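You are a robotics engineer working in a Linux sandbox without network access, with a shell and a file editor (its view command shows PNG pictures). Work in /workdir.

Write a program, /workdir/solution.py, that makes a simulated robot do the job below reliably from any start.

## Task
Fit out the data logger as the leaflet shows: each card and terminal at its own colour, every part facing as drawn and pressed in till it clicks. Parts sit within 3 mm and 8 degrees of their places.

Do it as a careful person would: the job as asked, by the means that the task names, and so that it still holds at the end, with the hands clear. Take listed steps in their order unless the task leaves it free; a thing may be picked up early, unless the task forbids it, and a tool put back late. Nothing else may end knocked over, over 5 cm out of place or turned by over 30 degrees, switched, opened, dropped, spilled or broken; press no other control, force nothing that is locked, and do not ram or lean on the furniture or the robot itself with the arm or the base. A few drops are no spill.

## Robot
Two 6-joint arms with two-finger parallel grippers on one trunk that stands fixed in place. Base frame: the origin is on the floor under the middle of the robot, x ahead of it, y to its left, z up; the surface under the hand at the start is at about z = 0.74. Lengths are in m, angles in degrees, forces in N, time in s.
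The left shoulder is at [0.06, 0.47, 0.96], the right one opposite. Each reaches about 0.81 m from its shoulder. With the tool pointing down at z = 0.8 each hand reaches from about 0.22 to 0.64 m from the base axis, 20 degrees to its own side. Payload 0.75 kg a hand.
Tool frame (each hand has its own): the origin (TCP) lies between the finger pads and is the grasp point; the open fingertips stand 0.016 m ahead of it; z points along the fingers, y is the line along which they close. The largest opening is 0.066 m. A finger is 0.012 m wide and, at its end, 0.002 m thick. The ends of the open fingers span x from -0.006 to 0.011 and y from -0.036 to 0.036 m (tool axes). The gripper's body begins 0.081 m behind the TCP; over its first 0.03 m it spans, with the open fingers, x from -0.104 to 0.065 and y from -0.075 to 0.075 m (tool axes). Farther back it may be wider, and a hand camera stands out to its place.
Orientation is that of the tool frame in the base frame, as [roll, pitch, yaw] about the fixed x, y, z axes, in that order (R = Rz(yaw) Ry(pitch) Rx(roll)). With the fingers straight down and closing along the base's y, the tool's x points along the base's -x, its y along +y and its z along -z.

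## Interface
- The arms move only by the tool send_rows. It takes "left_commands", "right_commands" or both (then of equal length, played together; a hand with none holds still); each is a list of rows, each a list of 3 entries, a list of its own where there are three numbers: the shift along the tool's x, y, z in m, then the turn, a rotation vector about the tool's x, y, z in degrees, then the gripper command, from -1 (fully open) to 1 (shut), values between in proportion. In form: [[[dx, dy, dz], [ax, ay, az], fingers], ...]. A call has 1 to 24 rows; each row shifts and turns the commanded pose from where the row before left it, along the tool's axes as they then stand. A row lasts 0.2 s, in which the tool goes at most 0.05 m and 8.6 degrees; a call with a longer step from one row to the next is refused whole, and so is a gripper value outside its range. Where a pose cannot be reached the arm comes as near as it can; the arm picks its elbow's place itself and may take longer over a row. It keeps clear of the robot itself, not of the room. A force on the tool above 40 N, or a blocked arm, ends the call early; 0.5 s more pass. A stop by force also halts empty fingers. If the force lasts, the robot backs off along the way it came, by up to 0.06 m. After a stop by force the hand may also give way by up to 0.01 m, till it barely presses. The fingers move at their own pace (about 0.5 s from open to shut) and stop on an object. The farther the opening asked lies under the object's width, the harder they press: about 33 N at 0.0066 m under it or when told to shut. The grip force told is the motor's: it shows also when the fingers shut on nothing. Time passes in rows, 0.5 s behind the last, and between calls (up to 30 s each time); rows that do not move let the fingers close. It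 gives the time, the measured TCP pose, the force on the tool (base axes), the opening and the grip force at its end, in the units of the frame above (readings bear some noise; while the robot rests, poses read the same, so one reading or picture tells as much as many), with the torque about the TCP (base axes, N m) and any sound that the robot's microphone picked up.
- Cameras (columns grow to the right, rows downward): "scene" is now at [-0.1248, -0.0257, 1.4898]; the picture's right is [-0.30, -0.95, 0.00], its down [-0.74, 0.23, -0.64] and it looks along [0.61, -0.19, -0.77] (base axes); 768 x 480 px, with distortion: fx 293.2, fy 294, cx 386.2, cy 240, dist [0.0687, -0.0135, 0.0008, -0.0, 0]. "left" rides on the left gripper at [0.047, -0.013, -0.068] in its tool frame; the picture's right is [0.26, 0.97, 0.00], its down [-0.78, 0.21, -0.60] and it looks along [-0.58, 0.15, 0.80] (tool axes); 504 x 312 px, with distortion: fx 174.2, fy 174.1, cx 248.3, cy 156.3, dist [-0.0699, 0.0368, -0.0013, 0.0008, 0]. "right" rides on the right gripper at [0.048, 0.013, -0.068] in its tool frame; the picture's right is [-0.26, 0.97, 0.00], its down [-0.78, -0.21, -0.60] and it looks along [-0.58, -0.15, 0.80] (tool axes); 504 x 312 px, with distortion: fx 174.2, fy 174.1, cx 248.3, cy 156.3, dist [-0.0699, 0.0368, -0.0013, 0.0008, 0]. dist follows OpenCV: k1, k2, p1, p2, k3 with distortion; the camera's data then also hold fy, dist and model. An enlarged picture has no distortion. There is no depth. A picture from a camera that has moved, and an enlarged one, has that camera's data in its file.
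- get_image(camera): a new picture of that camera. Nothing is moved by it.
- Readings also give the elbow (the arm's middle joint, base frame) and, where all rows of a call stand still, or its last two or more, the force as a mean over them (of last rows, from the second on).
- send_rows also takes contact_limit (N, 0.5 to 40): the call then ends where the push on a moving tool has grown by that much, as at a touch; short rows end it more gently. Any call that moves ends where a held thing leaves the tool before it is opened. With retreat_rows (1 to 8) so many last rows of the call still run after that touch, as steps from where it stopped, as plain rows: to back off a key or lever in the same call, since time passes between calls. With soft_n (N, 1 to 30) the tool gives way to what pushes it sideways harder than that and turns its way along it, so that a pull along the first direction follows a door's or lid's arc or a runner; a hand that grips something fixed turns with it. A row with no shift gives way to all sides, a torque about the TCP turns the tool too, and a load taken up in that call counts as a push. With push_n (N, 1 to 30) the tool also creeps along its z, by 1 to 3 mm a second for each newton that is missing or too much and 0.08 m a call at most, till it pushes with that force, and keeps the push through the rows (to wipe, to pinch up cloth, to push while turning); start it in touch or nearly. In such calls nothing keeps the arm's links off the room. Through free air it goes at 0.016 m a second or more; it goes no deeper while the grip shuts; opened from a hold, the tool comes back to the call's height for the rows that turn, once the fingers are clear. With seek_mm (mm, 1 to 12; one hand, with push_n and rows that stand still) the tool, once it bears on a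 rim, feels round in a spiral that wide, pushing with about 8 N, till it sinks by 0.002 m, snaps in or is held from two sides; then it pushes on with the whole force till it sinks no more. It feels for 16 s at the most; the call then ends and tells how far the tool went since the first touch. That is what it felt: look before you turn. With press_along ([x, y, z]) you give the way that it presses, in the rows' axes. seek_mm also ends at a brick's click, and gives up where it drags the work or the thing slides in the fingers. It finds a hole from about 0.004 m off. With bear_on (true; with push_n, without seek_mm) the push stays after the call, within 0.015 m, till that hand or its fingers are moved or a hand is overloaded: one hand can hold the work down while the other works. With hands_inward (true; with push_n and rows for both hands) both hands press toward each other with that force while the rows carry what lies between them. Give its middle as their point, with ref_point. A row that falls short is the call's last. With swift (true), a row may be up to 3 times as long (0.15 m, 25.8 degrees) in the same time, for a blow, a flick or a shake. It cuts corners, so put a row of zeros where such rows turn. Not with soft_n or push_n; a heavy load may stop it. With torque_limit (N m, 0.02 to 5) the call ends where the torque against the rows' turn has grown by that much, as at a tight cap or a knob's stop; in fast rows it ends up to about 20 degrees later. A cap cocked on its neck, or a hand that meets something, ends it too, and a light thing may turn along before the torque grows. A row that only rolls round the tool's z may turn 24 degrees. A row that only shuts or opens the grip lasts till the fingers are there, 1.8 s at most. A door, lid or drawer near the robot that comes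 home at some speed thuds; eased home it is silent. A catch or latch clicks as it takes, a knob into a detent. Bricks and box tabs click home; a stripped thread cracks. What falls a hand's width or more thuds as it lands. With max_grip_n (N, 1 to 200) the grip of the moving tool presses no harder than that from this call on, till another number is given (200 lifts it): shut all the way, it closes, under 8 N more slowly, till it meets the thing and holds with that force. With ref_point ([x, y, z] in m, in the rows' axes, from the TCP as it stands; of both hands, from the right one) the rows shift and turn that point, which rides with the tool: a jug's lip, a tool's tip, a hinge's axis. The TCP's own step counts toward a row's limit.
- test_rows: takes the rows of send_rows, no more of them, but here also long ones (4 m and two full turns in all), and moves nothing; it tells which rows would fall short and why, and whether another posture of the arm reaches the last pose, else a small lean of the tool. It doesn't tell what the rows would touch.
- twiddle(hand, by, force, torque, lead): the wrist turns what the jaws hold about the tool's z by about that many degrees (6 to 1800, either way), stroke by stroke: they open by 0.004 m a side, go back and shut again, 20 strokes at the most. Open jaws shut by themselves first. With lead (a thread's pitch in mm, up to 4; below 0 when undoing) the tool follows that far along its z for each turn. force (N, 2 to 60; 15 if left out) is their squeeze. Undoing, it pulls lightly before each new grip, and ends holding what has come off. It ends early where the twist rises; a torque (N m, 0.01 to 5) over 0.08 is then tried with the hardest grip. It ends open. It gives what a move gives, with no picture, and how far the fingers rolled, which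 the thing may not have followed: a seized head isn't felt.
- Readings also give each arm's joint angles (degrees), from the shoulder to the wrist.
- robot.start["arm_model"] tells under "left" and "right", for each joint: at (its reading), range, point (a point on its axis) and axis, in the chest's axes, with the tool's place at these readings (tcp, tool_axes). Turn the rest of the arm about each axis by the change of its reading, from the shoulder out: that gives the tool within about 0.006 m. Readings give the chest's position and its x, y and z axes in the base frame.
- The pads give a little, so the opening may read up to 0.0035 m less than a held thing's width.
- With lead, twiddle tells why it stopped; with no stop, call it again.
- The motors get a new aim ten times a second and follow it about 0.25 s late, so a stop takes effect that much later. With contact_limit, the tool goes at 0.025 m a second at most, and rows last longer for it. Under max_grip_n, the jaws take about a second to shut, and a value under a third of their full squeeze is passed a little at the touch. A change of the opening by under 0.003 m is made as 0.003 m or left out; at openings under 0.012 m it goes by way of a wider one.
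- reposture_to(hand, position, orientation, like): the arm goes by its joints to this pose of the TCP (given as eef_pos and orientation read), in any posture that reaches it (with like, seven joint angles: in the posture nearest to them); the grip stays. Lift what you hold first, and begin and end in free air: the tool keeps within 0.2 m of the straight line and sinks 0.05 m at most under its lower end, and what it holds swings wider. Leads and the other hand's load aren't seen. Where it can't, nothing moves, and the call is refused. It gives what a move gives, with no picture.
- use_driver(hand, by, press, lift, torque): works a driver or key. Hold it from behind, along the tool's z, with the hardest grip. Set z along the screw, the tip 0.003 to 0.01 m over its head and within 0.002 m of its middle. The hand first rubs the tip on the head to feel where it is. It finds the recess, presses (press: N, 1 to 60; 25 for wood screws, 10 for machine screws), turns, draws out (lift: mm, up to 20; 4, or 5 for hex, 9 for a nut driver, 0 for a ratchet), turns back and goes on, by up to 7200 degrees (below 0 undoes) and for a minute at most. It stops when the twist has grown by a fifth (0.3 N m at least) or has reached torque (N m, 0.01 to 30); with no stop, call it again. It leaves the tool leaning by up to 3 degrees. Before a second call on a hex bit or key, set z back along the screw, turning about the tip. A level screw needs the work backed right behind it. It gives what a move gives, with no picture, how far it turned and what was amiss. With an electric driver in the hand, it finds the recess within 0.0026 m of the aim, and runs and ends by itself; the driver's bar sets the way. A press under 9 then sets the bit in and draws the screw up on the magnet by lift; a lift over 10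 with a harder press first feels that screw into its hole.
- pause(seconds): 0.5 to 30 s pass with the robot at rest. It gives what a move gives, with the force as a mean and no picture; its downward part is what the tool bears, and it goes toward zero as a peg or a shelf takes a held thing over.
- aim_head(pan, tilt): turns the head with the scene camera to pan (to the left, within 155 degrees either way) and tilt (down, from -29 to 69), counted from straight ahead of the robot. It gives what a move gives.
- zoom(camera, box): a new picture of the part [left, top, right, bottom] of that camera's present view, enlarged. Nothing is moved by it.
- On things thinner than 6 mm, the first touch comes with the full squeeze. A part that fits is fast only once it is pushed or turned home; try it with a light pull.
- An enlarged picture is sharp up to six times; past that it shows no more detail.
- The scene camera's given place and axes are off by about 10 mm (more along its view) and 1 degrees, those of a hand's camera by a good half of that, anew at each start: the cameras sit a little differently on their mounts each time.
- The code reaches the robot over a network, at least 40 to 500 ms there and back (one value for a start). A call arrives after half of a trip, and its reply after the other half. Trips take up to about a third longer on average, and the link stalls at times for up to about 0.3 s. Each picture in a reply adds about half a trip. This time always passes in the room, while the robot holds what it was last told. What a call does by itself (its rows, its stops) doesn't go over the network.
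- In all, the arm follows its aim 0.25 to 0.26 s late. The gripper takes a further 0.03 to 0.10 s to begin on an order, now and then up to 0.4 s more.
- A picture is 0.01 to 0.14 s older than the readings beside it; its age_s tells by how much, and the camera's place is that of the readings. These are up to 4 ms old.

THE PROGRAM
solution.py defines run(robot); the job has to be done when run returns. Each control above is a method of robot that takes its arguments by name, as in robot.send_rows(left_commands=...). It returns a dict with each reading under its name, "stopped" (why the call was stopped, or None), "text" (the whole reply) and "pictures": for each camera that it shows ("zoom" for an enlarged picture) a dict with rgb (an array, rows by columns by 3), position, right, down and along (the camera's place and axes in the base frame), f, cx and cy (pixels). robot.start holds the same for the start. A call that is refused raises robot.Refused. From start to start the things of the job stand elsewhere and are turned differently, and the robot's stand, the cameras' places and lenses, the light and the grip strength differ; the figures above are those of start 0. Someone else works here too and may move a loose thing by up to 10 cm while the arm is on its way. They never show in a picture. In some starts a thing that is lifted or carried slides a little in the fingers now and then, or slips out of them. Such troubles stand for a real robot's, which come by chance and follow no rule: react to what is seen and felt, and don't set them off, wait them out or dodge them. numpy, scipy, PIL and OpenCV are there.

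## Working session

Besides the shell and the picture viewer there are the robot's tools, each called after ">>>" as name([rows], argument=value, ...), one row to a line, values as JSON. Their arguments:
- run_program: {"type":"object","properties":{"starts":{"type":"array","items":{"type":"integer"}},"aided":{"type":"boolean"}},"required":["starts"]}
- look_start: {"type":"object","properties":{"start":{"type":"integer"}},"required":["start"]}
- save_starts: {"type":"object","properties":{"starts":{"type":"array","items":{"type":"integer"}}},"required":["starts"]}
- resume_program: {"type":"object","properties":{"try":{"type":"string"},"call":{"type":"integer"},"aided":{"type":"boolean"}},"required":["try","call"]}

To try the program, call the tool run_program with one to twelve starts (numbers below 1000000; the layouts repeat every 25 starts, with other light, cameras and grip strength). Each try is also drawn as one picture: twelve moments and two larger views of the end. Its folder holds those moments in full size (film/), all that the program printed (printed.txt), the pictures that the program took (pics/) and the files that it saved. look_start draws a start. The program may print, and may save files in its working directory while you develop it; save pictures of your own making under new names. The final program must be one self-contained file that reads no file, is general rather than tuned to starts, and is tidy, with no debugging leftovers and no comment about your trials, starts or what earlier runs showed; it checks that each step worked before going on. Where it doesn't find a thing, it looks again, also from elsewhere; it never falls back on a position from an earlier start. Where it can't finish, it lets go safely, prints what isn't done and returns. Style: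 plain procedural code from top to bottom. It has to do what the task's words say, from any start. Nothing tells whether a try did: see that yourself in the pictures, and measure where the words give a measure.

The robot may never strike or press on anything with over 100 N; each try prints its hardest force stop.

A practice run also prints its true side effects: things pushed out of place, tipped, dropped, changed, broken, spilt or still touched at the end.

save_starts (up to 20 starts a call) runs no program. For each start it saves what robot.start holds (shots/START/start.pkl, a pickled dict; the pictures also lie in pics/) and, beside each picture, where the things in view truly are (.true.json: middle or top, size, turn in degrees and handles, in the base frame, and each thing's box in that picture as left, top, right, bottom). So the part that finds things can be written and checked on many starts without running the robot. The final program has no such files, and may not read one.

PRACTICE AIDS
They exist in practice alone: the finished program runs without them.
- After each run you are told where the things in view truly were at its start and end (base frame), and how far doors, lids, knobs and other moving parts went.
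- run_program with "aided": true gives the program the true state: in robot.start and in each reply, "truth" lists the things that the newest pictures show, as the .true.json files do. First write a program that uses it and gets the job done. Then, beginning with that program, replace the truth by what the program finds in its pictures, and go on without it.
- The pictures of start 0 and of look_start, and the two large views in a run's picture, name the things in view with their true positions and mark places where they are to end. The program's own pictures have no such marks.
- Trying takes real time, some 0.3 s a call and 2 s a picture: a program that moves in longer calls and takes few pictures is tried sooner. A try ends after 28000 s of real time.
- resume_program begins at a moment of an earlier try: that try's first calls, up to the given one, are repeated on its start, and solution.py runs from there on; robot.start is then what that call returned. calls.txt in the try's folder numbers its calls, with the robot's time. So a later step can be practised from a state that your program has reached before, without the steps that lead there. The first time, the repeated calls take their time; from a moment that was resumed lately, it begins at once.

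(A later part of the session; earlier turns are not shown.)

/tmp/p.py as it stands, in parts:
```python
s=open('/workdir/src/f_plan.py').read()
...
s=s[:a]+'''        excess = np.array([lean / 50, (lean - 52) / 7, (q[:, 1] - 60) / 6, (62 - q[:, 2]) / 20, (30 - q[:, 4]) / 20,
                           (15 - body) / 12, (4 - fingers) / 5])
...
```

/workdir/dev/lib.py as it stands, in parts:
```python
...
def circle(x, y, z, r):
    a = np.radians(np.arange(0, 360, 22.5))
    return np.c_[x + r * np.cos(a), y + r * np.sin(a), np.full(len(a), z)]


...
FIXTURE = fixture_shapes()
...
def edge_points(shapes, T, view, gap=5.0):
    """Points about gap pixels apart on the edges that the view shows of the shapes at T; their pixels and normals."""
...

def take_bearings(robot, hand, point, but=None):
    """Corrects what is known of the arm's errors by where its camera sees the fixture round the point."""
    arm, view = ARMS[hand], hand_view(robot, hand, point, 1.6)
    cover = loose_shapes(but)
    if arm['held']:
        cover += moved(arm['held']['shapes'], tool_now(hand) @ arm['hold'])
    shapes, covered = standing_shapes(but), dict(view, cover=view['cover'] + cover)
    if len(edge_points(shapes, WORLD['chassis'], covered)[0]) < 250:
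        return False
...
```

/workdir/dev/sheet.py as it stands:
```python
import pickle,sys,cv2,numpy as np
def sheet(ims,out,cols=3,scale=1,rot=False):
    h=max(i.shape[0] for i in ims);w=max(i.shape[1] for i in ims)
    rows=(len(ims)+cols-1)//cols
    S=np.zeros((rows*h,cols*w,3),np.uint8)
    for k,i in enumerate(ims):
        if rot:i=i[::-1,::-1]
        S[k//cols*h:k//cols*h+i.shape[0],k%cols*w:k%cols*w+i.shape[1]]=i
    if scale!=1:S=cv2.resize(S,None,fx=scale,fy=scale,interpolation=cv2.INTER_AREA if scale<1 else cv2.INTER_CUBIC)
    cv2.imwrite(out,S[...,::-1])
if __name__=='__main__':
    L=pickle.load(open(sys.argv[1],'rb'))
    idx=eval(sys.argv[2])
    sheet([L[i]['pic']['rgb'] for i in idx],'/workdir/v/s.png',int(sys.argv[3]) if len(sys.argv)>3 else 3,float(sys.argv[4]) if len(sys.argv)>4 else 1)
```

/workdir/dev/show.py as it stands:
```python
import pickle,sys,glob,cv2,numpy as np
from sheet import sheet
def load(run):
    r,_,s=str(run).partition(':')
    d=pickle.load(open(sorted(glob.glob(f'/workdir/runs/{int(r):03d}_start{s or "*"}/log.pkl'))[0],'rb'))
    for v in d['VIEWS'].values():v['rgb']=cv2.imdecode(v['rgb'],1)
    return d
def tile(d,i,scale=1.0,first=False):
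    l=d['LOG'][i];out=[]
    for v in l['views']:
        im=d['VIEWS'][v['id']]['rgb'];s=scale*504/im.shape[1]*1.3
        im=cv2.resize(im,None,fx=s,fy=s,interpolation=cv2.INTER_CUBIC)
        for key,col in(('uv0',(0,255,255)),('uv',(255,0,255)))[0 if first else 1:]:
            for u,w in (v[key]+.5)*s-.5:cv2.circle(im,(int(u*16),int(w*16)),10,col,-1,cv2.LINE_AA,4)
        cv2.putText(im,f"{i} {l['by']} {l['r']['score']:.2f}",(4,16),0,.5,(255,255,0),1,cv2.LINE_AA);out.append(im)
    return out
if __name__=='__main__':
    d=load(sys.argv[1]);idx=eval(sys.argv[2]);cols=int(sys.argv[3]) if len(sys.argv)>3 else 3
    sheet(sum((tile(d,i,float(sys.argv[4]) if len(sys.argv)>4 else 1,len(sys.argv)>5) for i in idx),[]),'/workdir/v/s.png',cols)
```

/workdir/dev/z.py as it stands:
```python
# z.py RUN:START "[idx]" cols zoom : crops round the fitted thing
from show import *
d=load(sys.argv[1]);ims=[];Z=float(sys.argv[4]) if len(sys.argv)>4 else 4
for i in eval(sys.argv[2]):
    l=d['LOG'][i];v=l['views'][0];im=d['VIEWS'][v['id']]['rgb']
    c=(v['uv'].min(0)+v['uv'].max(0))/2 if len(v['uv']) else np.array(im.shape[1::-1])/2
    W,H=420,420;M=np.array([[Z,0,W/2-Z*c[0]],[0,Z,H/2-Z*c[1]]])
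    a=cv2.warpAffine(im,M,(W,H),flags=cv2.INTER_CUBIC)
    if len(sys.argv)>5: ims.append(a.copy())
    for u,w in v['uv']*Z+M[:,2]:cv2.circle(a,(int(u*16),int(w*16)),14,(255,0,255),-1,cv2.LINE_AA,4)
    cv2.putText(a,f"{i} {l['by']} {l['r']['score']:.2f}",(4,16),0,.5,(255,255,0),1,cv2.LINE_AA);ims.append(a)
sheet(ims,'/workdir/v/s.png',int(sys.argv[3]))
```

```bash
cd /workdir; cat > dev/st.py <<'E'
import sys,re,glob
# per move: part, hand, grip, looks, lifts, click
for f in sorted(sum((glob.glob(f'/workdir/runs/{int(r):03d}_start*/printed.txt') for r in sys.argv[1:]),[])):
    print(f.split('/')[-2]);cur=None;last=0
    def flush(call):
        if cur: print('  ',cur['part'][:9].ljust(9),cur['to'][:22].ljust(22),cur['grip'].ljust(44),'looks',cur['looks'],'ups',cur['ups'],'calls',call-last,' '.join(cur['ev']))
    for l in open(f):
        l=re.sub(r' +',' ',l).replace('[ ','[').replace(' ]',']').strip()
        m=re.match(r'-- call (\d+)',l) or re.match(r'cpu \d+ pictures \d+ calls (\d+)',l)
        if m: flush(int(m[1]));last=int(m[1]);cur=dict(part=part if 'part' in dir() else '',to='',grip='',looks=0,ups=0,ev=[]) if l[0]=='-' else None;continue
        if l.startswith('=='): part=l[3:];continue
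        if cur is None: continue
        if 'plan ' in l: cur['to']=re.sub(r'.*?\(','(',l,1).replace('(0, 0) ','').replace('.','')
        elif ' tips ' in l:
            m=re.match(r'(\w)\w+ tips (\[.*?\]) closing (\[.*?\]) along (\[.*?\]) (\[.*?\]) x up (.*)',l);cur['grip']=f"{m[1]} {m[2].replace('.','')} {m[5]} up{m[6]}"
        elif 'misfit' in l: cur['looks']+=1
        elif l.startswith('slid ') and not ' of -' in l and cur['looks']: cur['ups']+=1
        elif 'heard' in l: cur['ev'].append(l[6:].upper())
        elif 'touched' in l: cur['ev'].append('tip')
        elif 'stop' in l: cur['ev'].append('STOP')
        elif 'refused' in l: cur['ev'].append('ref')
        elif 'jig moved' in l: cur['ev'].append('jig')
        elif l.startswith('width'): cur['ev'].append('WIDTH')
E
python3 dev/st.py 26
```

```text
026_start1
   memory ca home                   l [-8 0 62] [0.81 0. -0.59] up0.81           looks 3 ups 0 calls 89 SNAP
   input car home                   l [-18 0 62] [0.67 0. -0.74] up0.67          looks 3 ups 0 calls 83 SNAP
   processor home                   l [-18 0 62] [0.59 0. -0.81] up0.59          looks 3 ups 0 calls 85 SNAP
   power car home                   l [-18 0 62] [0.41 0. -0.91] up0.41          looks 12 ups 3 calls 208 SNAP
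   card reta (0, 20) [320 0 740]    r [0 20 5] [0. 0.1 -0.99] up0.1              looks 1 ups 0 calls 41 
   card reta home                   l [0 -54 5] [0. -0.74 -0.67] up-0.73         looks 11 ups 3 calls 163 
   card reta                                                                     looks 0 ups 0 calls 29 tip SNAP
   radio mod (0, -10) [314 10 752]  r [0 0 12] [-0.15 0.27 -0.95] up0.31         looks 1 ups 0 calls 43 jig
   radio mod home                   r [0 0 13] [-0.01 0.74 -0.67] up-0.68        looks 9 ups 2 calls 121 SNAP
   two way t [330 -60 740]          r [0 0 14] [0. 0.74 -0.67] up0.66            looks 1 ups 0 calls 48 
   two way t home                   l [0 0 14] [0.31 0. -0.95] up0.34            looks 17 ups 5 calls 299 
   two way t home                   l [0 0 14] [0.21 0. -0.98] up-0.22           looks 3 ups 0 calls 57 SNAP
   three way [330 -60 740]          r [0 0 14] [0. 0.74 -0.67] up0.67            looks 1 ups 0 calls 46 
   three way home                   l [0 0 14] [0.41 0. -0.91] up0.41            looks 17 ups 3 calls 254 
   three way home                   l [0 0 14] [0.41 0. -0.91] up-0.42           looks 3 ups 0 calls 57 SNAP
   four way  [330 -60 740]          r [0 0 14] [-0.4 0.7 -0.59] up0.58           looks 1 ups 0 calls 45 
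   four way  home                   r [0 0 14] [0.41 0. -0.91] up0.42            looks 3 ups 0 calls 55 SNAP
026_start2
   memory ca home                   l [-8 0 62] [0.81 0.01 -0.59] up0.81         looks 19 ups 6 calls 246 
   memory ca home                   l [-18 0 62] [0.74 0.01 -0.67] up-0.86       looks 3 ups 0 calls 72 SNAP
   input car home                   l [-18 0 62] [0.74 0.01 -0.67] up0.75        looks 11 ups 3 calls 164 SNAP
   processor home                   l [-18 0 62] [0.67 0.01 -0.74] up0.67        looks 19 ups 5 calls 293 jig
   processor home                   l [-18 0 62] [0.67 0.01 -0.74] up-0.81       looks 7 ups 3 calls 155 
   processor                                                                     looks 0 ups 0 calls 27 jig tip SNAP
   power car home                   l [-8 0 62] [0.59 0.01 -0.81] up0.59         looks 19 ups 5 calls 275 
   power car home                   l [-8 0 62] [0.59 0.01 -0.81] up-0.73        looks 16 ups 5 calls 298 STOP
   power car home                   l [-18 0 62] [0.5 0. -0.87] up-0.66          looks 17 ups 0 calls 74 
   power car                                                                     looks 0 ups 0 calls 32 tip SNAP
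   card reta [320 0 740]            r [0 -20 5] [0. 0.31 -0.95] up0.31           looks 1 ups 0 calls 43 
   card reta home                   l [0 40 5] [0.01 -0.81 -0.59] up-0.81        looks 6 ups 1 calls 96 SNAP
   radio mod [310 6 752]            l [0 0 12] [0. -0. -1.] up0.0                looks 1 ups 0 calls 42 
   radio mod home                   r [0 0 13] [-0.01 0.74 -0.67] up-0.67        looks 6 ups 1 calls 99 SNAP
   two way t [320 0 740]            r [0 0 14] [0. 0.74 -0.67] up0.66            looks 1 ups 0 calls 35 
   two way t home                   l [0 0 14] [0.31 0. -0.95] up0.3             looks 0 ups 0 calls 9 
   two way t home                   l [0 0 14] [0.31 0. -0.95] up-0.3            looks 3 ups 0 calls 74 SNAP
   three way (-15, 0) [330 -60 740] r [0 0 14] [0. 0.81 -0.59] up0.57            looks 1 ups 0 calls 53 
   three way home                   l [0 0 14] [0.5 0. -0.87] up0.51             looks 17 ups 6 calls 252 ref
   three way home                   l [0 0 14] [0.5 0. -0.87] up-0.52            looks 1 ups 0 calls 32 jig
026_start3
   memory ca [564 15 776]           l [-1 0 62] [0.74 0. -0.67] up0.74           looks 3 ups 0 calls 81 
   memory ca home                   r [-8 0 62] [0.74 0. -0.67] up0.76           looks 11 ups 3 calls 196 SNAP
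   input car [564 15 776]           l [-1 0 62] [0.74 0. -0.67] up0.75           looks 3 ups 0 calls 77 
   input car home                   r [-18 0 62] [0.74 0. -0.67] up0.74          looks 3 ups 0 calls 78 SNAP
   processor home                   l [-18 0 62] [0.74 0. -0.67] up0.74          looks 3 ups 0 calls 77 SNAP
   power car home                   l [-8 0 62] [0.67 0. -0.74] up0.67           looks 5 ups 1 calls 122 jig SNAP
   card reta [340 -250 740]         r [0 0 5] [-0. -0.1 -0.99] up-0.1            looks 1 ups 0 calls 52 
   card reta home                   r [0 -54 5] [-0. 0.74 -0.67] up-0.74         looks 16 ups 8 calls 180 STOP
   card reta home                                                                looks 0 ups 0 calls 26 
   card reta home                                                                looks 0 ups 0 calls 26 
026_start5
   memory ca [562 -1 776]           l [-1 0 62] [0.81 0.01 -0.59] up0.8          looks 3 ups 0 calls 84 
   memory ca home                   r [-1 0 62] [0.67 0.01 -0.74] up0.69         looks 6 ups 1 calls 142 SNAP
   input car home                   l [-12 0 66] [0.01 -0.81 -0.59] up0.8        looks 3 ups 0 calls 86 SNAP
   processor home                   l [-18 0 62] [0.74 0.01 -0.67] up0.74        looks 3 ups 0 calls 74 SNAP
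   power car home                   l [-18 0 62] [0.74 0.01 -0.67] up0.74        looks 8 ups 2 calls 137 SNAP
   card reta home                                                                looks 0 ups 0 calls 2 
   card reta home                                                                looks 0 ups 0 calls 4 
026_start7
   memory ca [556 -29 776]          l [-8 0 62] [0.81 0. -0.59] up0.8            looks 3 ups 0 calls 74 
   memory ca home                   r [-1 0 62] [0.59 0. -0.81] up0.61           looks 3 ups 0 calls 81 SNAP
   input car home                   r [-18 0 62] [0.81 0. -0.59] up0.81          looks 3 ups 0 calls 95 SNAP
   processor [536 51 748]           l [-1 0 62] [0.5 0. -0.87] up0.5             looks 3 ups 0 calls 73 
   processor home                   r [-18 0 62] [0.81 0. -0.59] up0.81          looks 3 ups 0 calls 90 SNAP
   power car home                   l [-18 0 62] [0.81 0. -0.59] up0.81          looks 3 ups 0 calls 76 SNAP
   card reta home                   r [0 -40 5] [-0. 0.5 -0.87] up0.5            looks 1 ups 0 calls 56 ref ref ref
   card reta home                   r [0 -40 5] [-0. 0.59 -0.81] up-0.59         looks 3 ups 0 calls 53 
   card reta                                                                     looks 0 ups 0 calls 28 tip SNAP
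   radio mod home                   r [0 0 12] [-0. 0.59 -0.81] up-0.81          looks 3 ups 0 calls 53 SNAP
   two way t [346 -260 746]         r [0 0 14] [-0. 0. -1.] up0.02               looks 1 ups 0 calls 41 
   two way t [330 -60 740]          r [0 0 14] [0. 0.74 -0.67] up0.68            looks 1 ups 0 calls 42 
   two way t home                   r [0 0 14] [0.31 0. -0.95] up0.33            looks 10 ups 2 calls 149 SNAP
   three way [330 -60 740]          r [0 0 14] [-0.33 0.58 -0.74] up0.73         looks 0 ups 0 calls 23 WIDTH
   three way [320 0 740]            r [0 0 14] [-0.33 0.58 -0.74] up0.73         looks 1 ups 0 calls 43 
   three way home                   r [0 0 14] [0.1 0. -0.99] up0.11             looks 17 ups 6 calls 266 
   three way home                   r [0 0 14] [0.21 0. -0.98] up-0.21           looks 3 ups 0 calls 58 SNAP
   four way  [320 0 740]            r [0 0 14] [0. 0.87 -0.5] up0.1              looks 1 ups 0 calls 43 
   four way  home                   r [0 0 14] [0. 0. -1.] up0.01                looks 17 ups 3 calls 201 
   four way  home                   r [0 0 14] [0. 0. -1.] up0.0                 looks 7 ups 2 calls 134 
   four way                                                                      looks 0 ups 0 calls 30 tip SNAP
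026_start8
   memory ca [570 1 776]            l [-8 0 62] [0.74 0.01 -0.67] up0.74         looks 3 ups 0 calls 73 
   memory ca home                   r [-1 0 62] [0.67 0.01 -0.74] up0.7          looks 3 ups 0 calls 88 SNAP
   input car [570 1 776]            l [-8 0 62] [0.74 0.01 -0.67] up0.75         looks 3 ups 0 calls 75 
   input car home                   r [-18 0 62] [0.67 0.01 -0.74] up0.67        looks 3 ups 0 calls 83 SNAP
   processor home                   l [-18 0 62] [0.74 0.01 -0.67] up0.75        looks 3 ups 0 calls 86 SNAP
   power car home                   l [-18 0 62] [0.67 0.01 -0.74] up0.67        looks 3 ups 0 calls 76 SNAP
   card reta home                   r [0 -54 5] [-0.01 0.59 -0.81] up-0.59       looks 3 ups 0 calls 66 
   card reta                                                                     looks 0 ups 0 calls 80 tip tip tip
   card reta                                                                     looks 0 ups 0 calls 78 tip tip tip
   card reta home                                                                looks 0 ups 0 calls 25 
   card reta [320 0 740]            r [0 -20 5] [0. 0.31 -0.95] up-0.28          looks 0 ups 0 calls 18 
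   card reta home                                                                looks 0 ups 0 calls 27 /workdir/dev/st.py:13: DeprecationWarning: 'count' is passed as positional argument
  if 'plan ' in l: cur['to']=re.sub(r'.*?\(','(',l,1).replace('(0, 0) ','').replace('.','')
```

```bash
cd /workdir; sed -n '/== two way/,/== three way/p' runs/026_start1/printed.txt | sed -e 's/  */ /g; s/\[ /[/g; s/ \]/]/g' | cut -c1-150 | awk '/plan.*home/{f=1} f' | head -120
```

```text
 plan two way terminal 0.4 0.2 (0, 0) home
 left tips [0. 0. 14.] closing [0. -1. 0.] along [-0.01 -0.34 -0.94] [0.31 0. -0.95] x up 0.34
 travel left [59. 44. 72. 14. 48. 136.] lift [0. 0. 0. 0.] short 0
 [341] [342] [343] [344] [345] seen [1.5 1.4 -2.1 0.6 -0.7 0.4] [0.58 0.48 0.6 0.46 0.57] 0.55
 twins [57.4 -8.6 0.2 0.]
 sink [1.9 16.8] [1.8 -0.7 16.8] [-0.2 0.3 -0.2] [-3.9 6.6 1.5] [0. -0.7 -0.3 0.1 -0.4 0.2]
 sink [3.8 12.2] [3.3 -1.9 12.2] [-0.7 -0. 0.1] [0.9 -1.8 2.4] [0.3 -0.2 -0.5 -0.2 0.3 0.4]
 sink [1.5 1.7] [1.4 0.7 1.7] [0.2 0.5 0.3] [-0.6 0.9 1.5] [0.4 -0.4 -0.6 -0.3 0.1 0.2]
 sink [1.3 -0.6] [0.3 1.2 -0.6] [0.5 0.6 0.] [-4.3 5.7 1.2] [0.4 -0.6 -0.5 -0.4 -0. 0.3]
 sink [0.7 -0.8] [-0.5 0.5 -0.8] [0.6 0.4 -0.2] [-1.1 1.2 0.2] [0.4 -0.6 -0.4 -0.2 -0.2 0.2]
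 sink [0.8 13.7] [-0.6 -0.5 13.7] [0.4 0.2 -0.2] [0. 1.1 2.2] [0.3 -0.4 -0.5 -0.2 -0.2 0.2]
 sink [1. 11.2] [0.2 -1. 11.2] [0.2 0. -0.2] [0.2 0.7 2.1] [0.2 -0.2 -0.4 -0.1 -0.2 0.3]
 sink [1.2 7.3] [0.1 -1.2 7.3] [0.1 -0.1 -0.2] [0.7 -0.7 1.6] [0.1 -0.2 -0.6 -0.1 0.3 0.4]
 sink [1.4 2.1] [-1.4 -0.1 2.1] [0.5 0.4 -0.3] [-1.6 1.4 2.2] [0.1 -0.3 -0.5 -0.3 -0. 0.5]
 sink [1.1 0.4] [-0.7 0.8 0.4] [0.7 0.4 0.1] [-1.9 1.6 2.2] [0. -0.4 -0.6 0. -0.1 -0.]
 sink [2. -2.7] [-1.6 1.3 -2.7] [0.9 0.5 0.1] [-4.3 5.5 1.] [-0. -0.7 -0.5 0.1 -0.4 -0.2]
 at grip [-1.6 1.3 -2.7] [0.9 0.5 0.1]
 gripped 13.9 of 15.0
 travel left [48. 48. 60. -16. 61. -129.] lift [0. 0. -5. 0.] short 0
 [346] bearings left [-0.2 3.8 -4.1 0.3 -0. -0.1] 0.49 prior [4. 3.1 6.3 1. 0.8 1.1]
 [347] held [0.5 -0.1 0.5 -0.5 0.8 -0.8] 0.47
 [348] held [0.3 -0.1 0.8 -0.4 0.8 -0.8] 0.49
 misfit [4.5 38.3] [-1.1 -0.7 1.1]
 sink [2.4 15.8] [0.7 -2.2 15.9] [-0.5 -0.5 0.5] [0.8 0.8 1.6] [-0.2 -0.4 -0.4 0.1 0.1 -0.4]
 sink [1.3 8.9] [0.5 -1.1 9.] [-0.4 0. -0.1] [0.6 -1. 1.] [-0. -0.4 -0.4 -0.3 0.2 0.1]
 sink [1.2 -0.] [-0.3 1.1 0.1] [0.4 0.4 0.1] [-2.3 2. 1.2] [0.1 -0.7 0.1 -0.3 -0.5 0.2]
 sink [1.2 -0.1] [-0.3 1.1 -0.] [0.4 0.4 0.1] [-1.5 1.9 1.8] [0.1 -0.8 0.2 -0.3 -0.8 0.3]
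 sink [0.5 -0.] [0.5 -0. -0.] [0. 0.2 0.2] [-0.1 0.3 2.9] [0.1 -0.7 0.1 -0.4 -0.6 0.2]
 [349] bearings left [-0.1 0.8 -0.7 -0.6 -0.1 0.1] 0.49 prior [0.7 0.8 0.9 0.3 0.3 0.3]
 [350] held [-0. 0. 0. 0.1 0.1 -0.1] 0.47
 [351] held [-0.1 0. 0.2 0.2 0.1 -0.1] 0.48
 misfit [1.5 17.1] [0.4 0.2 0.2]
 sink [0.9 4.2] [0.3 -0.9 4.3] [0.2 0. 0.1] [1.5 -2.1 1.2] [-0.1 -0.7 -0.1 -0.3 -0.2 0.1]
 sink [0.5 1.] [0.3 0.3 1.1] [0.4 -0.1 0.2] [1.5 -2. 2.2] [-0.1 -0.8 0. 0.1 -0.4 -0.2]
 sink [0.7 0.9] [-0.5 -0.5 0.9] [0.1 0. 0.1] [0.9 -1.3 1.1] [-0.2 -0.7 -0.2 -0.1 -0.2 -0.3]
 sink [0.3 0.7] [-0.3 0.1 0.7] [0.2 0.1 0.2] [-0.6 0.2 1.3] [-0.2 -0.7 -0. -0.1 -0.4 -0.3]
 feel [0.9 5.5] [0.9 -0. 5.5] [-0. -0.1 0.1] [1. -1.3 1.5] [-0.1 -0.6 -0. -0.1 -0.4 -0.3]
 feel [0.4 3.8] [0.3 0.2 3.8] [0.2 0.1 -0.3] [-0.4 1.3 2.8] [0. -0.6 0.1 -0.2 -0.5 0.2]
 feel [0.9 3.6] [0.7 -0.3 3.6] [0.1 0. -0.4] [-1.3 2. 5.7] [0. -0.5 0.2 -0.2 -0.6 0.5]
 feel [0.8 3.5] [0.8 -0.1 3.5] [-0. 0. 0.1] [-0.6 -0.5 3.3] [0.1 -0.5 0.3 -0.2 -0.5 0.3]
 feel [0.7 2.8] [0.6 0.3 2.8] [-0. 0. 0.2] [-0.2 0.8 5.9] [0.1 -0.4 0.3 -0.2 -0.7 0.2]
 feel [0.9 2.6] [0.8 0.3 2.6] [0.1 -0.1 0.] [0.2 -1.1 9.5] [0.1 -0.4 0.3 -0.1 -0.6 0.2]
 feel [1. 2.6] [0.9 0.3 2.6] [0.1 -0.1 0.] [0.3 -0.3 9.8] [0.2 -0.4 0.3 -0. -0.5 0.2]
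 feel [1. 2.5] [1. 0.4 2.5] [0. -0.2 -0.] [0.8 -2.7 9.] [0.2 -0.4 0.2 0.1 -0.4 0.2]
 feel [1.1 2.5] [1. 0.4 2.5] [0. -0.3 -0.] [-0.3 1.4 7.7] [0.2 -0.3 0.1 0.3 -0.4 0.1]
 feel [1.1 2.5] [1. 0.5 2.5] [0. -0.3 -0.] [-2.3 3.1 6.5] [0.1 -0.3 0. 0.5 -0.2 -0.]
 feel [1.2 2.4] [1. 0.5 2.4] [0. -0.3 0.1] [0.9 -1.8 6.9] [0.1 -0.3 0. 0.7 -0. -0.2]
 feel [1.1 2.4] [0.8 0.6 2.4] [-0.1 0. 0.2] [-2.2 4.1 6.6] [0.4 -0.3 0.2 0.4 0. 0.]
 feel [1.1 2.3] [0.9 0.6 2.3] [-0.2 0. 0.2] [0.5 0.1 7.6] [0.6 -0.2 0.1 0.2 -0. 0.2]
 feel [1.1 2.3] [1. 0.6 2.3] [-0.2 0. 0.2] [-2.7 4.1 5.7] [0.7 -0.2 0.1 0.1 -0.3 0.2]
 feel [1.4 2.5] [1.2 0.6 2.5] [-0.1 -0.3 0.1] [-0.7 0.8 11.9] [0.5 -0.1 0. 0.4 -0.3 -0.2]
 feel [1.4 2.5] [1.2 0.6 2.5] [-0.1 -0.3 0.1] [3. -1. 10.5] [0.4 -0.1 0. 0.5 0.1 -0.3]
 [352] bearings left [0.3 0.1 -0.3 -0.2 -0.1 0.2] 0.49 prior [0.8 0.9 1. 0.3 0.3 0.3]
 [353] [354] held [0.8 -0.6 -0.8 1.6 1.7 1.] 0.53
 [355] [356] held [0.8 -0.6 -0.8 1.6 1.7 1.] 0.53
 misfit [1. 7.9] [1.9 -1.8 -0.4]
 slide 0.0 [0.2 -0.3 1.3] [-0. 0. -0.1] [3.6 -3.4 -3.]
 slide 1.3 [0.5 -0.7 2.2] [-0. 0. -0.2] [-0.7 0. -3.2]
 slide 3.1 [1.4 -3. 8.] [-0.5 -0.3 -0.6] [0.3 -0.6 -2.1]
 slid 8.0 of 3.8 effort 0 [0.3 -0.6 -2.1] [1.4 -3.]
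 [357] bearings left [-0.5 -0.2 0.1 -0. 0.1 0.1] 0.49 prior [0.7 0.7 0.9 0.3 0.3 0.2]
 [358] [359] held [-0.3 0.4 -0.4 -2.1 -2.1 -0.9] 0.52
 [360] [361] held [-0.1 0. -0.8 -0.7 -2.1 -0.3] 0.52
 misfit [5.5 29.6] [-1.6 -0.8 -0.8]
 sink [2.5 10.] [2. -1.4 10.1] [-0.7 -0.1 -0.6] [-3.6 4.9 0.3] [-0. -0.5 -0.7 -0.2 0.2 0.]
 sink [2.8 3.3] [2.7 0.2 3.3] [-0.1 0.1 -0.1] [-6. 6.1 -0.1] [0.1 -0.7 -0.2 -0.1 -0.3 0.1]
 sink [2.6 3.2] [2.6 0.1 3.2] [-0.2 0.1 0.1] [1.7 -2.4 0.7] [0.3 -0.7 -0.2 -0.2 0.1 0.1]
 sink [1.2 1.9] [1.1 -0.3 1.9] [-0.1 0.2 -0.1] [-0.3 -0.7 0.9] [0.3 -0.6 -0.4 -0.3 0.5 0.3]
 sink [1.6 1.2] [-1.2 1.1 1.4] [0.6 0.5 0.] [-1.7 1.9 0.5] [0.2 -0.7 -0.3 -0.2 -0.3 0.3]
 sink [0.9 1.4] [-0.8 0.2 1.5] [0.3 0.4 0.2] [-0.2 0.3 1.8] [0.1 -0.6 -0.3 -0.2 -0.3 0.1]
 sink [0.8 1.3] [-0.7 0.1 1.4] [0.3 0.4 0.2] [0. 1. 1.3] [0.1 -0.6 -0.3 -0.3 -0.5 0.1]
 sink [1.4 1.] [0.9 -1.1 1.] [0. -0.1 0.1] [0.8 -0.5 0.9] [0.1 -0.5 -0.4 -0. 0. -0.2]
 sink [0.1 -0.1] [0.1 0.1 -0.1] [0.3 0. -0.1] [-2.4 3.7 0.] [0. -0.5 -0.6 0.1 0.2 -0.1]
 [362] bearings left [-0.1 0.1 0.1 0.1 -0. 0.1] 0.5 prior [0.8 0.9 1. 0.3 0.3 0.3]
 [363] held [-0.4 0.2 1. 0.3 0.3 0.1] 0.49
 [364] [365] held [2.9 -1.1 -2.4 1.3 6.4 0.4] 0.57
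 misfit [2.1 18.7] [1.6 -6.2 -0.2]
 sink [0.3 5.5] [0.2 -0. 6.] [0.6 -3.3 -0.2] [-6.6 6.4 0.5] [-0.2 -0.5 -0.9 0.3 0.2 -0.3]
 sink [1.5 4.1] [-0.4 -1.4 4.3] [0.1 -1.8 -0.4] [-6.4 5.9 1.6] [-0.3 -0.5 -0.7 0.3 0.1 -0.]
 sink [1.5 4.2] [-0.4 -1.5 4.3] [-0.2 -1.2 0.] [-7. 6.6 2.6] [-0.4 -0.1 -0.8 0.3 0.2 -0.3]
 sink [1.4 3.8] [-0.1 -1.4 3.9] [-0.2 -0.8 -0.2] [-8. 8.3 6.7] [-0.5 0.1 -0.8 0.4 0.1 -0.2]
 feel [1.4 8.9] [-0.1 -1.4 9.] [-0.3 -0.5 -0.] [-7.1 7.5 6.3] [-0.5 0.1 -0.7 0.3 0.2 -0.3]
 feel [1.4 8.9] [-0. -1.4 9.] [-0.3 -0.5 -0.1] [-3.9 3.9 6.7] [-0.6 0.2 -0.9 0.4 0.5 -0.3]
 feel [1.5 9.] [-0. -1.5 9.] [-0.2 -0.3 -0.] [-3.5 2.2 5.7] [-0.6 0.1 -0.7 0.4 0.4 -0.4]
 feel [1.5 9.] [0.1 -1.5 9.] [-0.2 -0.3 -0.1] [-7.1 6.1 6.3] [-0.6 0.2 -0.8 0.4 0.6 -0.3]
 feel [1.4 9.1] [-0. -1.4 9.1] [-0.1 -0.2 -0.1] [-6.6 5.3 5.] [-0.7 0.1 -0.7 0.4 0.5 -0.3]
 feel [1.5 9.3] [0.2 -1.4 9.3] [-0.1 -0.2 -0.2] [-3. 1. 6.] [-0.8 0.1 -0.6 0.4 0.6 -0.3]
 feel [1.1 9.2] [0. -1.1 9.3] [-0.2 0.1 0.1] [-4.1 2.7 4.7] [-0.8 0.1 -0.4 0.2 0.7 -0.3]
 feel [0.8 9.4] [-0.7 -0.4 9.5] [0. 0.3 -0.1] [-2.3 0.2 4.9] [-0.7 0.1 -0.4 0. 0.7 -0.]
 feel [0.7 9.4] [-0.6 -0.2 9.5] [0.1 0.4 -0.1] [-5. 3.5 5.9] [-0.5 0. -0.2 -0.2 0.2 0.2]
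 feel [0.6 9.2] [-0.5 -0.3 9.3] [0.2 0.3 -0.2] [-0.2 -2.7 10.8] [-0.6 0.1 -0.4 -0.2 0. 0.3]
 feel [0.5 9.3] [-0.4 -0.3 9.4] [0.2 0.2 -0.1] [-4.2 1. 9.5] [-0.8 0.2 -0.4 -0.1 -0. 0.2]
 feel [0.5 9.3] [-0.4 -0.3 9.4] [0.2 0.2 -0.1] [-6.1 4.6 6.7] [-0.9 0.2 -0.4 -0.1 0.2 0.1]
 [366] bearings left [-0.2 -0.3 0.8 0. 0.2 -0.] 0.49 prior [1.1 1.1 1.3 0.3 0.3 0.3]
 [367] held [-0.7 0.1 0.8 0.5 -0.7 0.4] 0.44
 [368] [369] held [-4. 1.5 3.9 -0.8 -6. -0.5] 0.49
 misfit [5.9 7.7] [-0.7 6.2 0.5]
 slide 0.0 [-1. 1. 0.1] [0.2 0.3 0.2] [4.5 -5.2 -2.2]
 slide 2.9 [2.4 -0.7 3.8] [-0.3 -0.5 0.1] [6. -6.4 -1.6]
 slid 3.8 of 4.0 effort 1.0 [6. -6.4 -1.6] [2.4 -0.7]
 [370] bearings left [-0. -0.3 0.2 0.1 0.3 0.1] 0.5 prior [0.8 0.8 0.9 0.3 0.3 0.3]
 [371] held [0. 0. 0. -0. -0.1 -0.1] 0.47
 [372] held [-0.1 0.1 0.2 0.1 -0.1 -0.2] 0.49
 misfit [3.4 18.5] [-0.9 6.3 1.3]
 sink [2.8 3.5] [-0.2 2.7 3.9] [0. 3.9 0.3] [6.3 -6.8 -2.2] [0.2 -2.1 -0.5 -0.2 0.3 0.3]
 sink [0.7 4.5] [-0.1 0.7 4.9] [0.7 2.6 0.3] [2.3 -1.9 -1.9] [0.2 -2.1 -0. -0.3 -0.3 0.3]
 sink [0.8 2.3] [0.7 0.4 2.6] [1.1 1.6 0.3] [2.8 -2.7 -1.3] [0.2 -2. 0. -0. -0.3 0.1]
 sink [0.4 2.5] [0.3 -0. 2.8] [1.1 1.5 0.4] [5.8 -5.7 -1.1] [0.3 -2. 0.3 -0.3 -0.7 0.3]
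 sink [0.5 -0.8] [-0.3 -0.4 -0.6] [0.9 1.1 0.4] [6.2 -7. -0.7] [0.2 -1.9 -0.2 -0.2 -0.1 -0.]
 sink [0.6 -0.7] [-0.4 -0.4 -0.5] [0.9 1.1 0.4] [6.7 -6.1 -1.5] [0.2 -1.9 -0.1 -0.4 -0.2 0.]
 sink [0.7 -1.8] [-0.6 -0.1 -1.5] [0.9 1.1 0.3] [6.4 -7.1 -1.9] [0.2 -1.8 -0.3 -0.5 -0.1 0.1]
 feel [1. 3.7] [0.8 -0.7 3.9] [0.8 0.7 0.1] [5.4 -5.9 -2.1] [0.3 -1.8 0.1 -0.5 -0.3 0.3]
 feel [1.1 3.4] [0.5 -0.9 3.5] [0.7 0.4 -0.] [7.7 -7.7 0.3] [0.2 -1.6 -0.1 -0.3 -0.2 0.3]
 feel [1.1 3.4] [0.5 -0.9 3.5] [0.7 0.4 -0.] [5.4 -6.1 1.3] [0. -1.6 0.3 -0.3 -0.6 0.5]
 feel [1.2 3.3] [0.6 -1. 3.3] [0.3 -0. 0.5] [4.8 -5.6 2.8] [-0.1 -1.2 -0.1 0. -0.2 -0.3]
 feel [1.3 3.3] [0.7 -1. 3.4] [0.1 -0.2 0.] [5. -6.6 3.2] [-0.1 -1. -0.3 0.2 0.1 -0.2]
 feel [1.3 3.3] [0.8 -1. 3.4] [-0. -0.4 -0.1] [4. -6.9 4.2] [-0.2 -0.8 -0.4 0.4 0.2 -0.3]
 feel [1.3 3.3] [0.8 -1. 3.3] [-0.1 -0.1 -0.2] [-5.1 5.4 8.3] [-0.1 0.3 -0.1 0.1 0. 0.2]
 feel [1.3 3.3] [0.8 -1. 3.3] [-0.2 -0.1 -0.3] [-2.5 1.7 9.3] [-0. 0.4 -0.2 0.1 0.4 0.4]
 feel [1.3 3.3] [0.7 -1.1 3.3] [0. 0. 0.1] [-4.5 4.6 9.4] [-0. 0.1 0.3 0.1 0. 0.2]
```

```bash
cd /workdir/dev; python3 show.py 26:1 "[349,351,352,354]" 2 1.2; cp ../v/s.png ../v/a.png; python3 z.py 26:1 "[351,354,365,369]" 4 2.2 raw
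```

```text
(no output)
```

View /workdir/v/a.png

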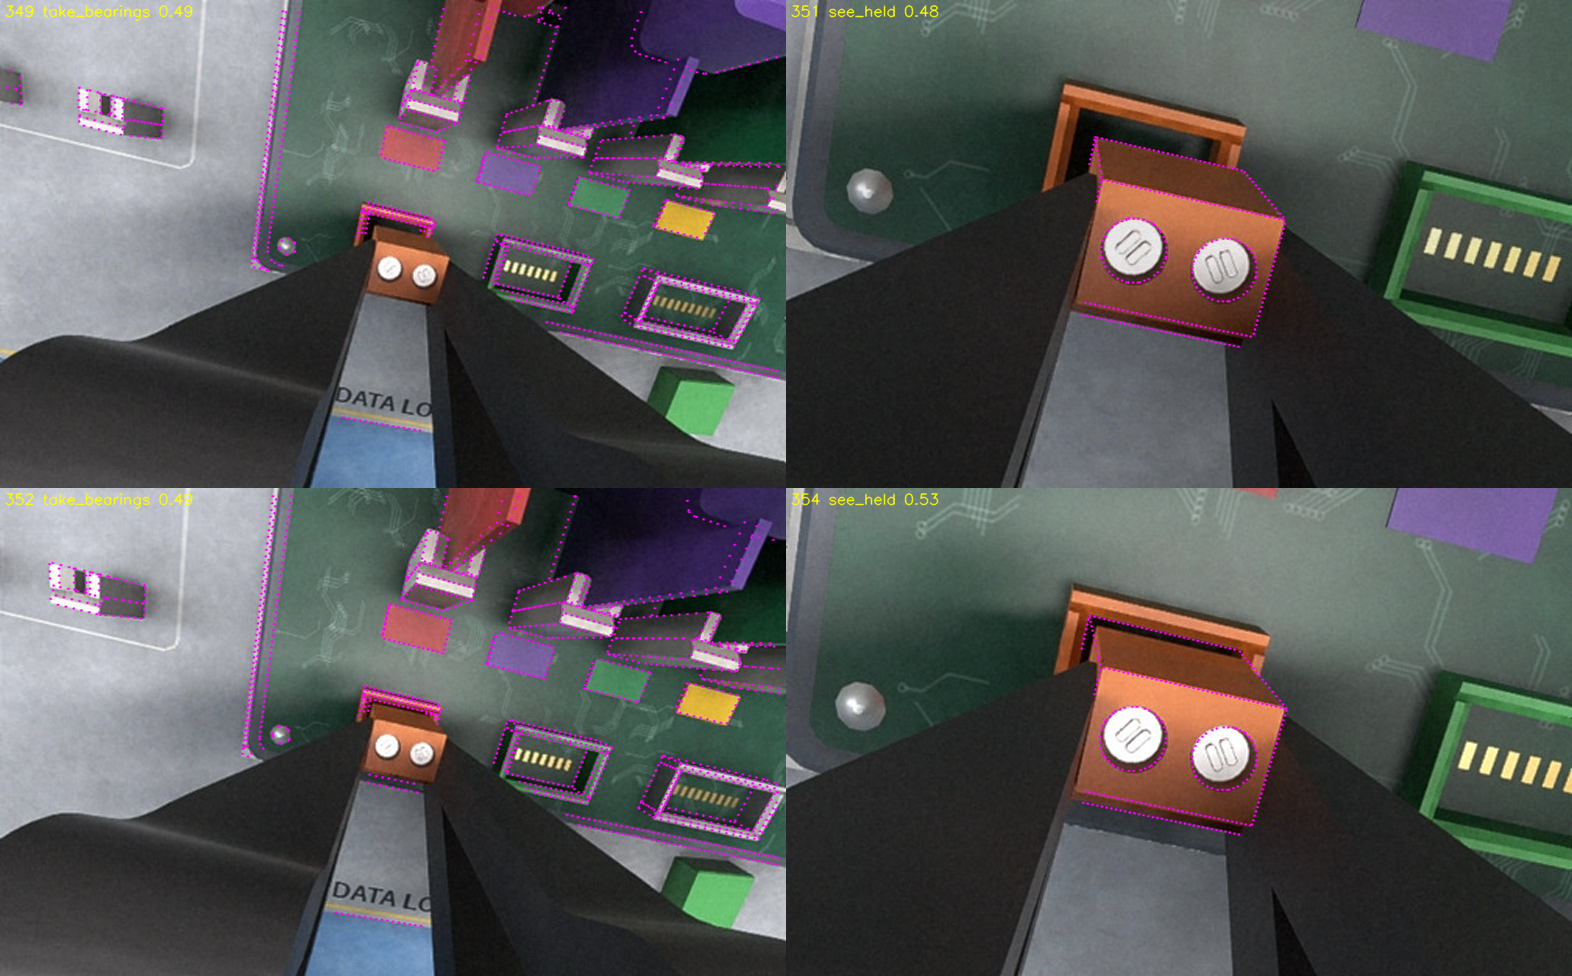

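View /workdir/v/s.png

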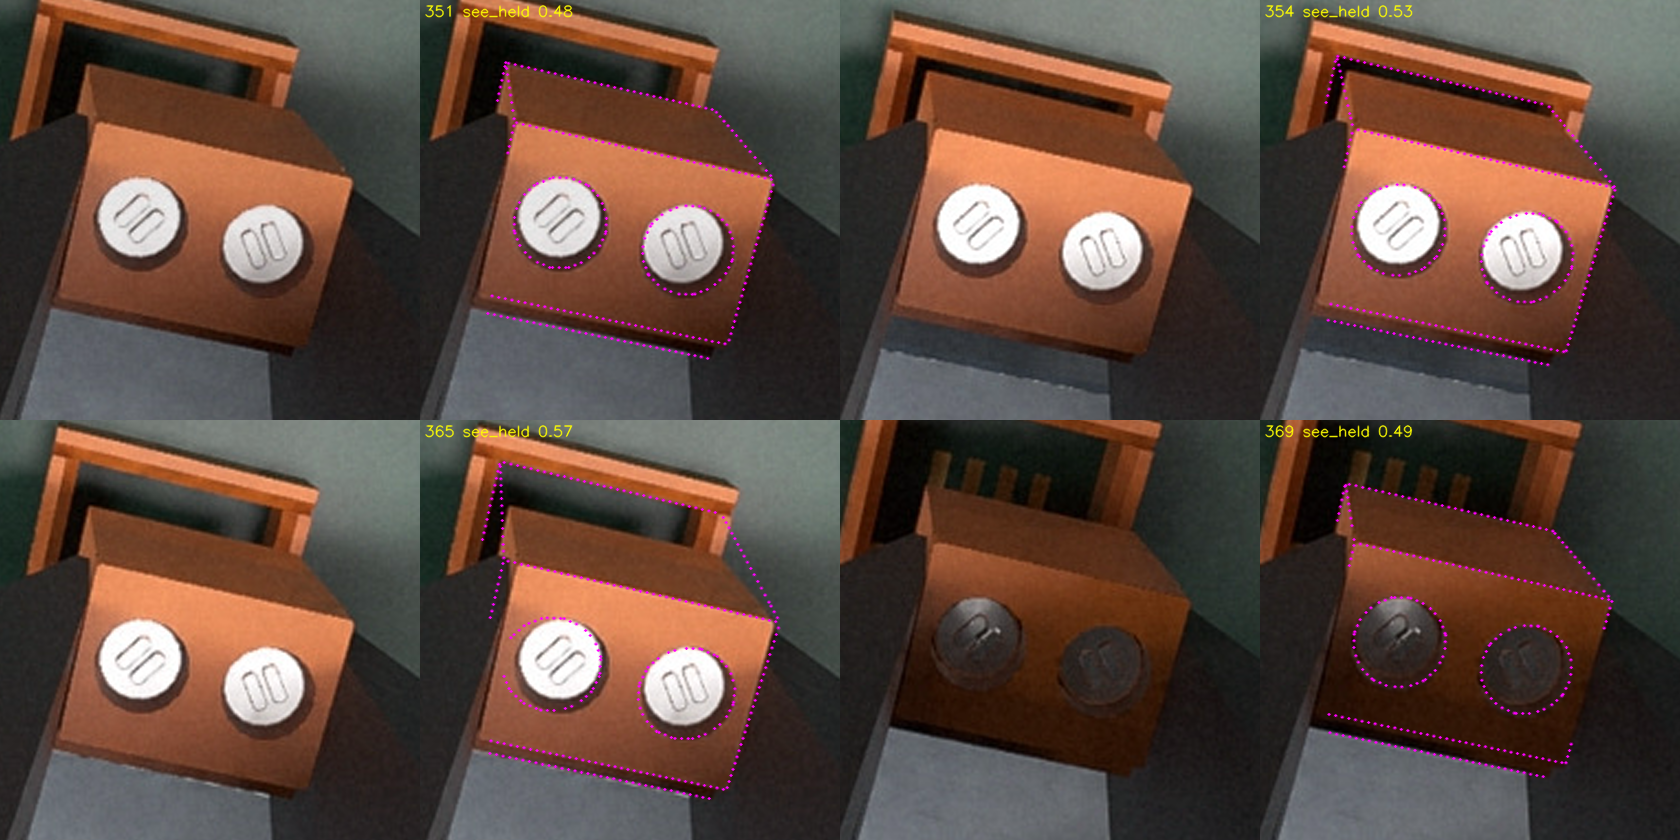

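```bash
cd /workdir/dev; cat > ov.py <<'E'
# ov.py RUN:START "[idx]" cols zoom : believed fixture (cyan) + fitted thing (magenta) + start (yellow)
from show import *
import lib
from lib import *
d=load(sys.argv[1]);ims=[];Z=float(sys.argv[4])
marks=sorted(d['MARKS'])
for i in eval(sys.argv[2]):
    l=d['LOG'][i];v=l['views'][0];V=d['VIEWS'][v['id']];im=V['rgb']
    C=[m for m in d['LOG'][:i] if m['by']=='take_bearings'][-1]['T']
    view=dict(rgb=im,T=v['T'],f=V['f'],c=np.array([V['cx'],V['cy']]),cover=[])
    uv=edge_points(FIXTURE,C,view,2)[1]
    c=(v['uv'].min(0)+v['uv'].max(0))/2+np.array(eval(sys.argv[5]) if len(sys.argv)>5 else (0,0))
    W,H=780,600;M=np.array([[Z,0,W/2-Z*c[0]],[0,Z,H/2-Z*c[1]]])
    a=cv2.warpAffine(im,M,(W,H),flags=cv2.INTER_CUBIC)
    for pts,col in((uv,(0,255,255)),(v['uv0'],(255,255,0)),(v['uv'],(255,0,255))):
        for u,w in pts*Z+M[:,2]:cv2.circle(a,(int(u*16),int(w*16)),14,col,-1,cv2.LINE_AA,4)
    cv2.putText(a,f"{i} {l['by']} {l['r']['score']:.2f}",(4,16),0,.5,(255,255,0),1,cv2.LINE_AA);ims.append(a)
sheet(ims,'/workdir/v/s.png',int(sys.argv[3]))
E
python3 ov.py 26:1 "[350,353]" 2 4 "(0,-25)"
```

```text
(no output)
```

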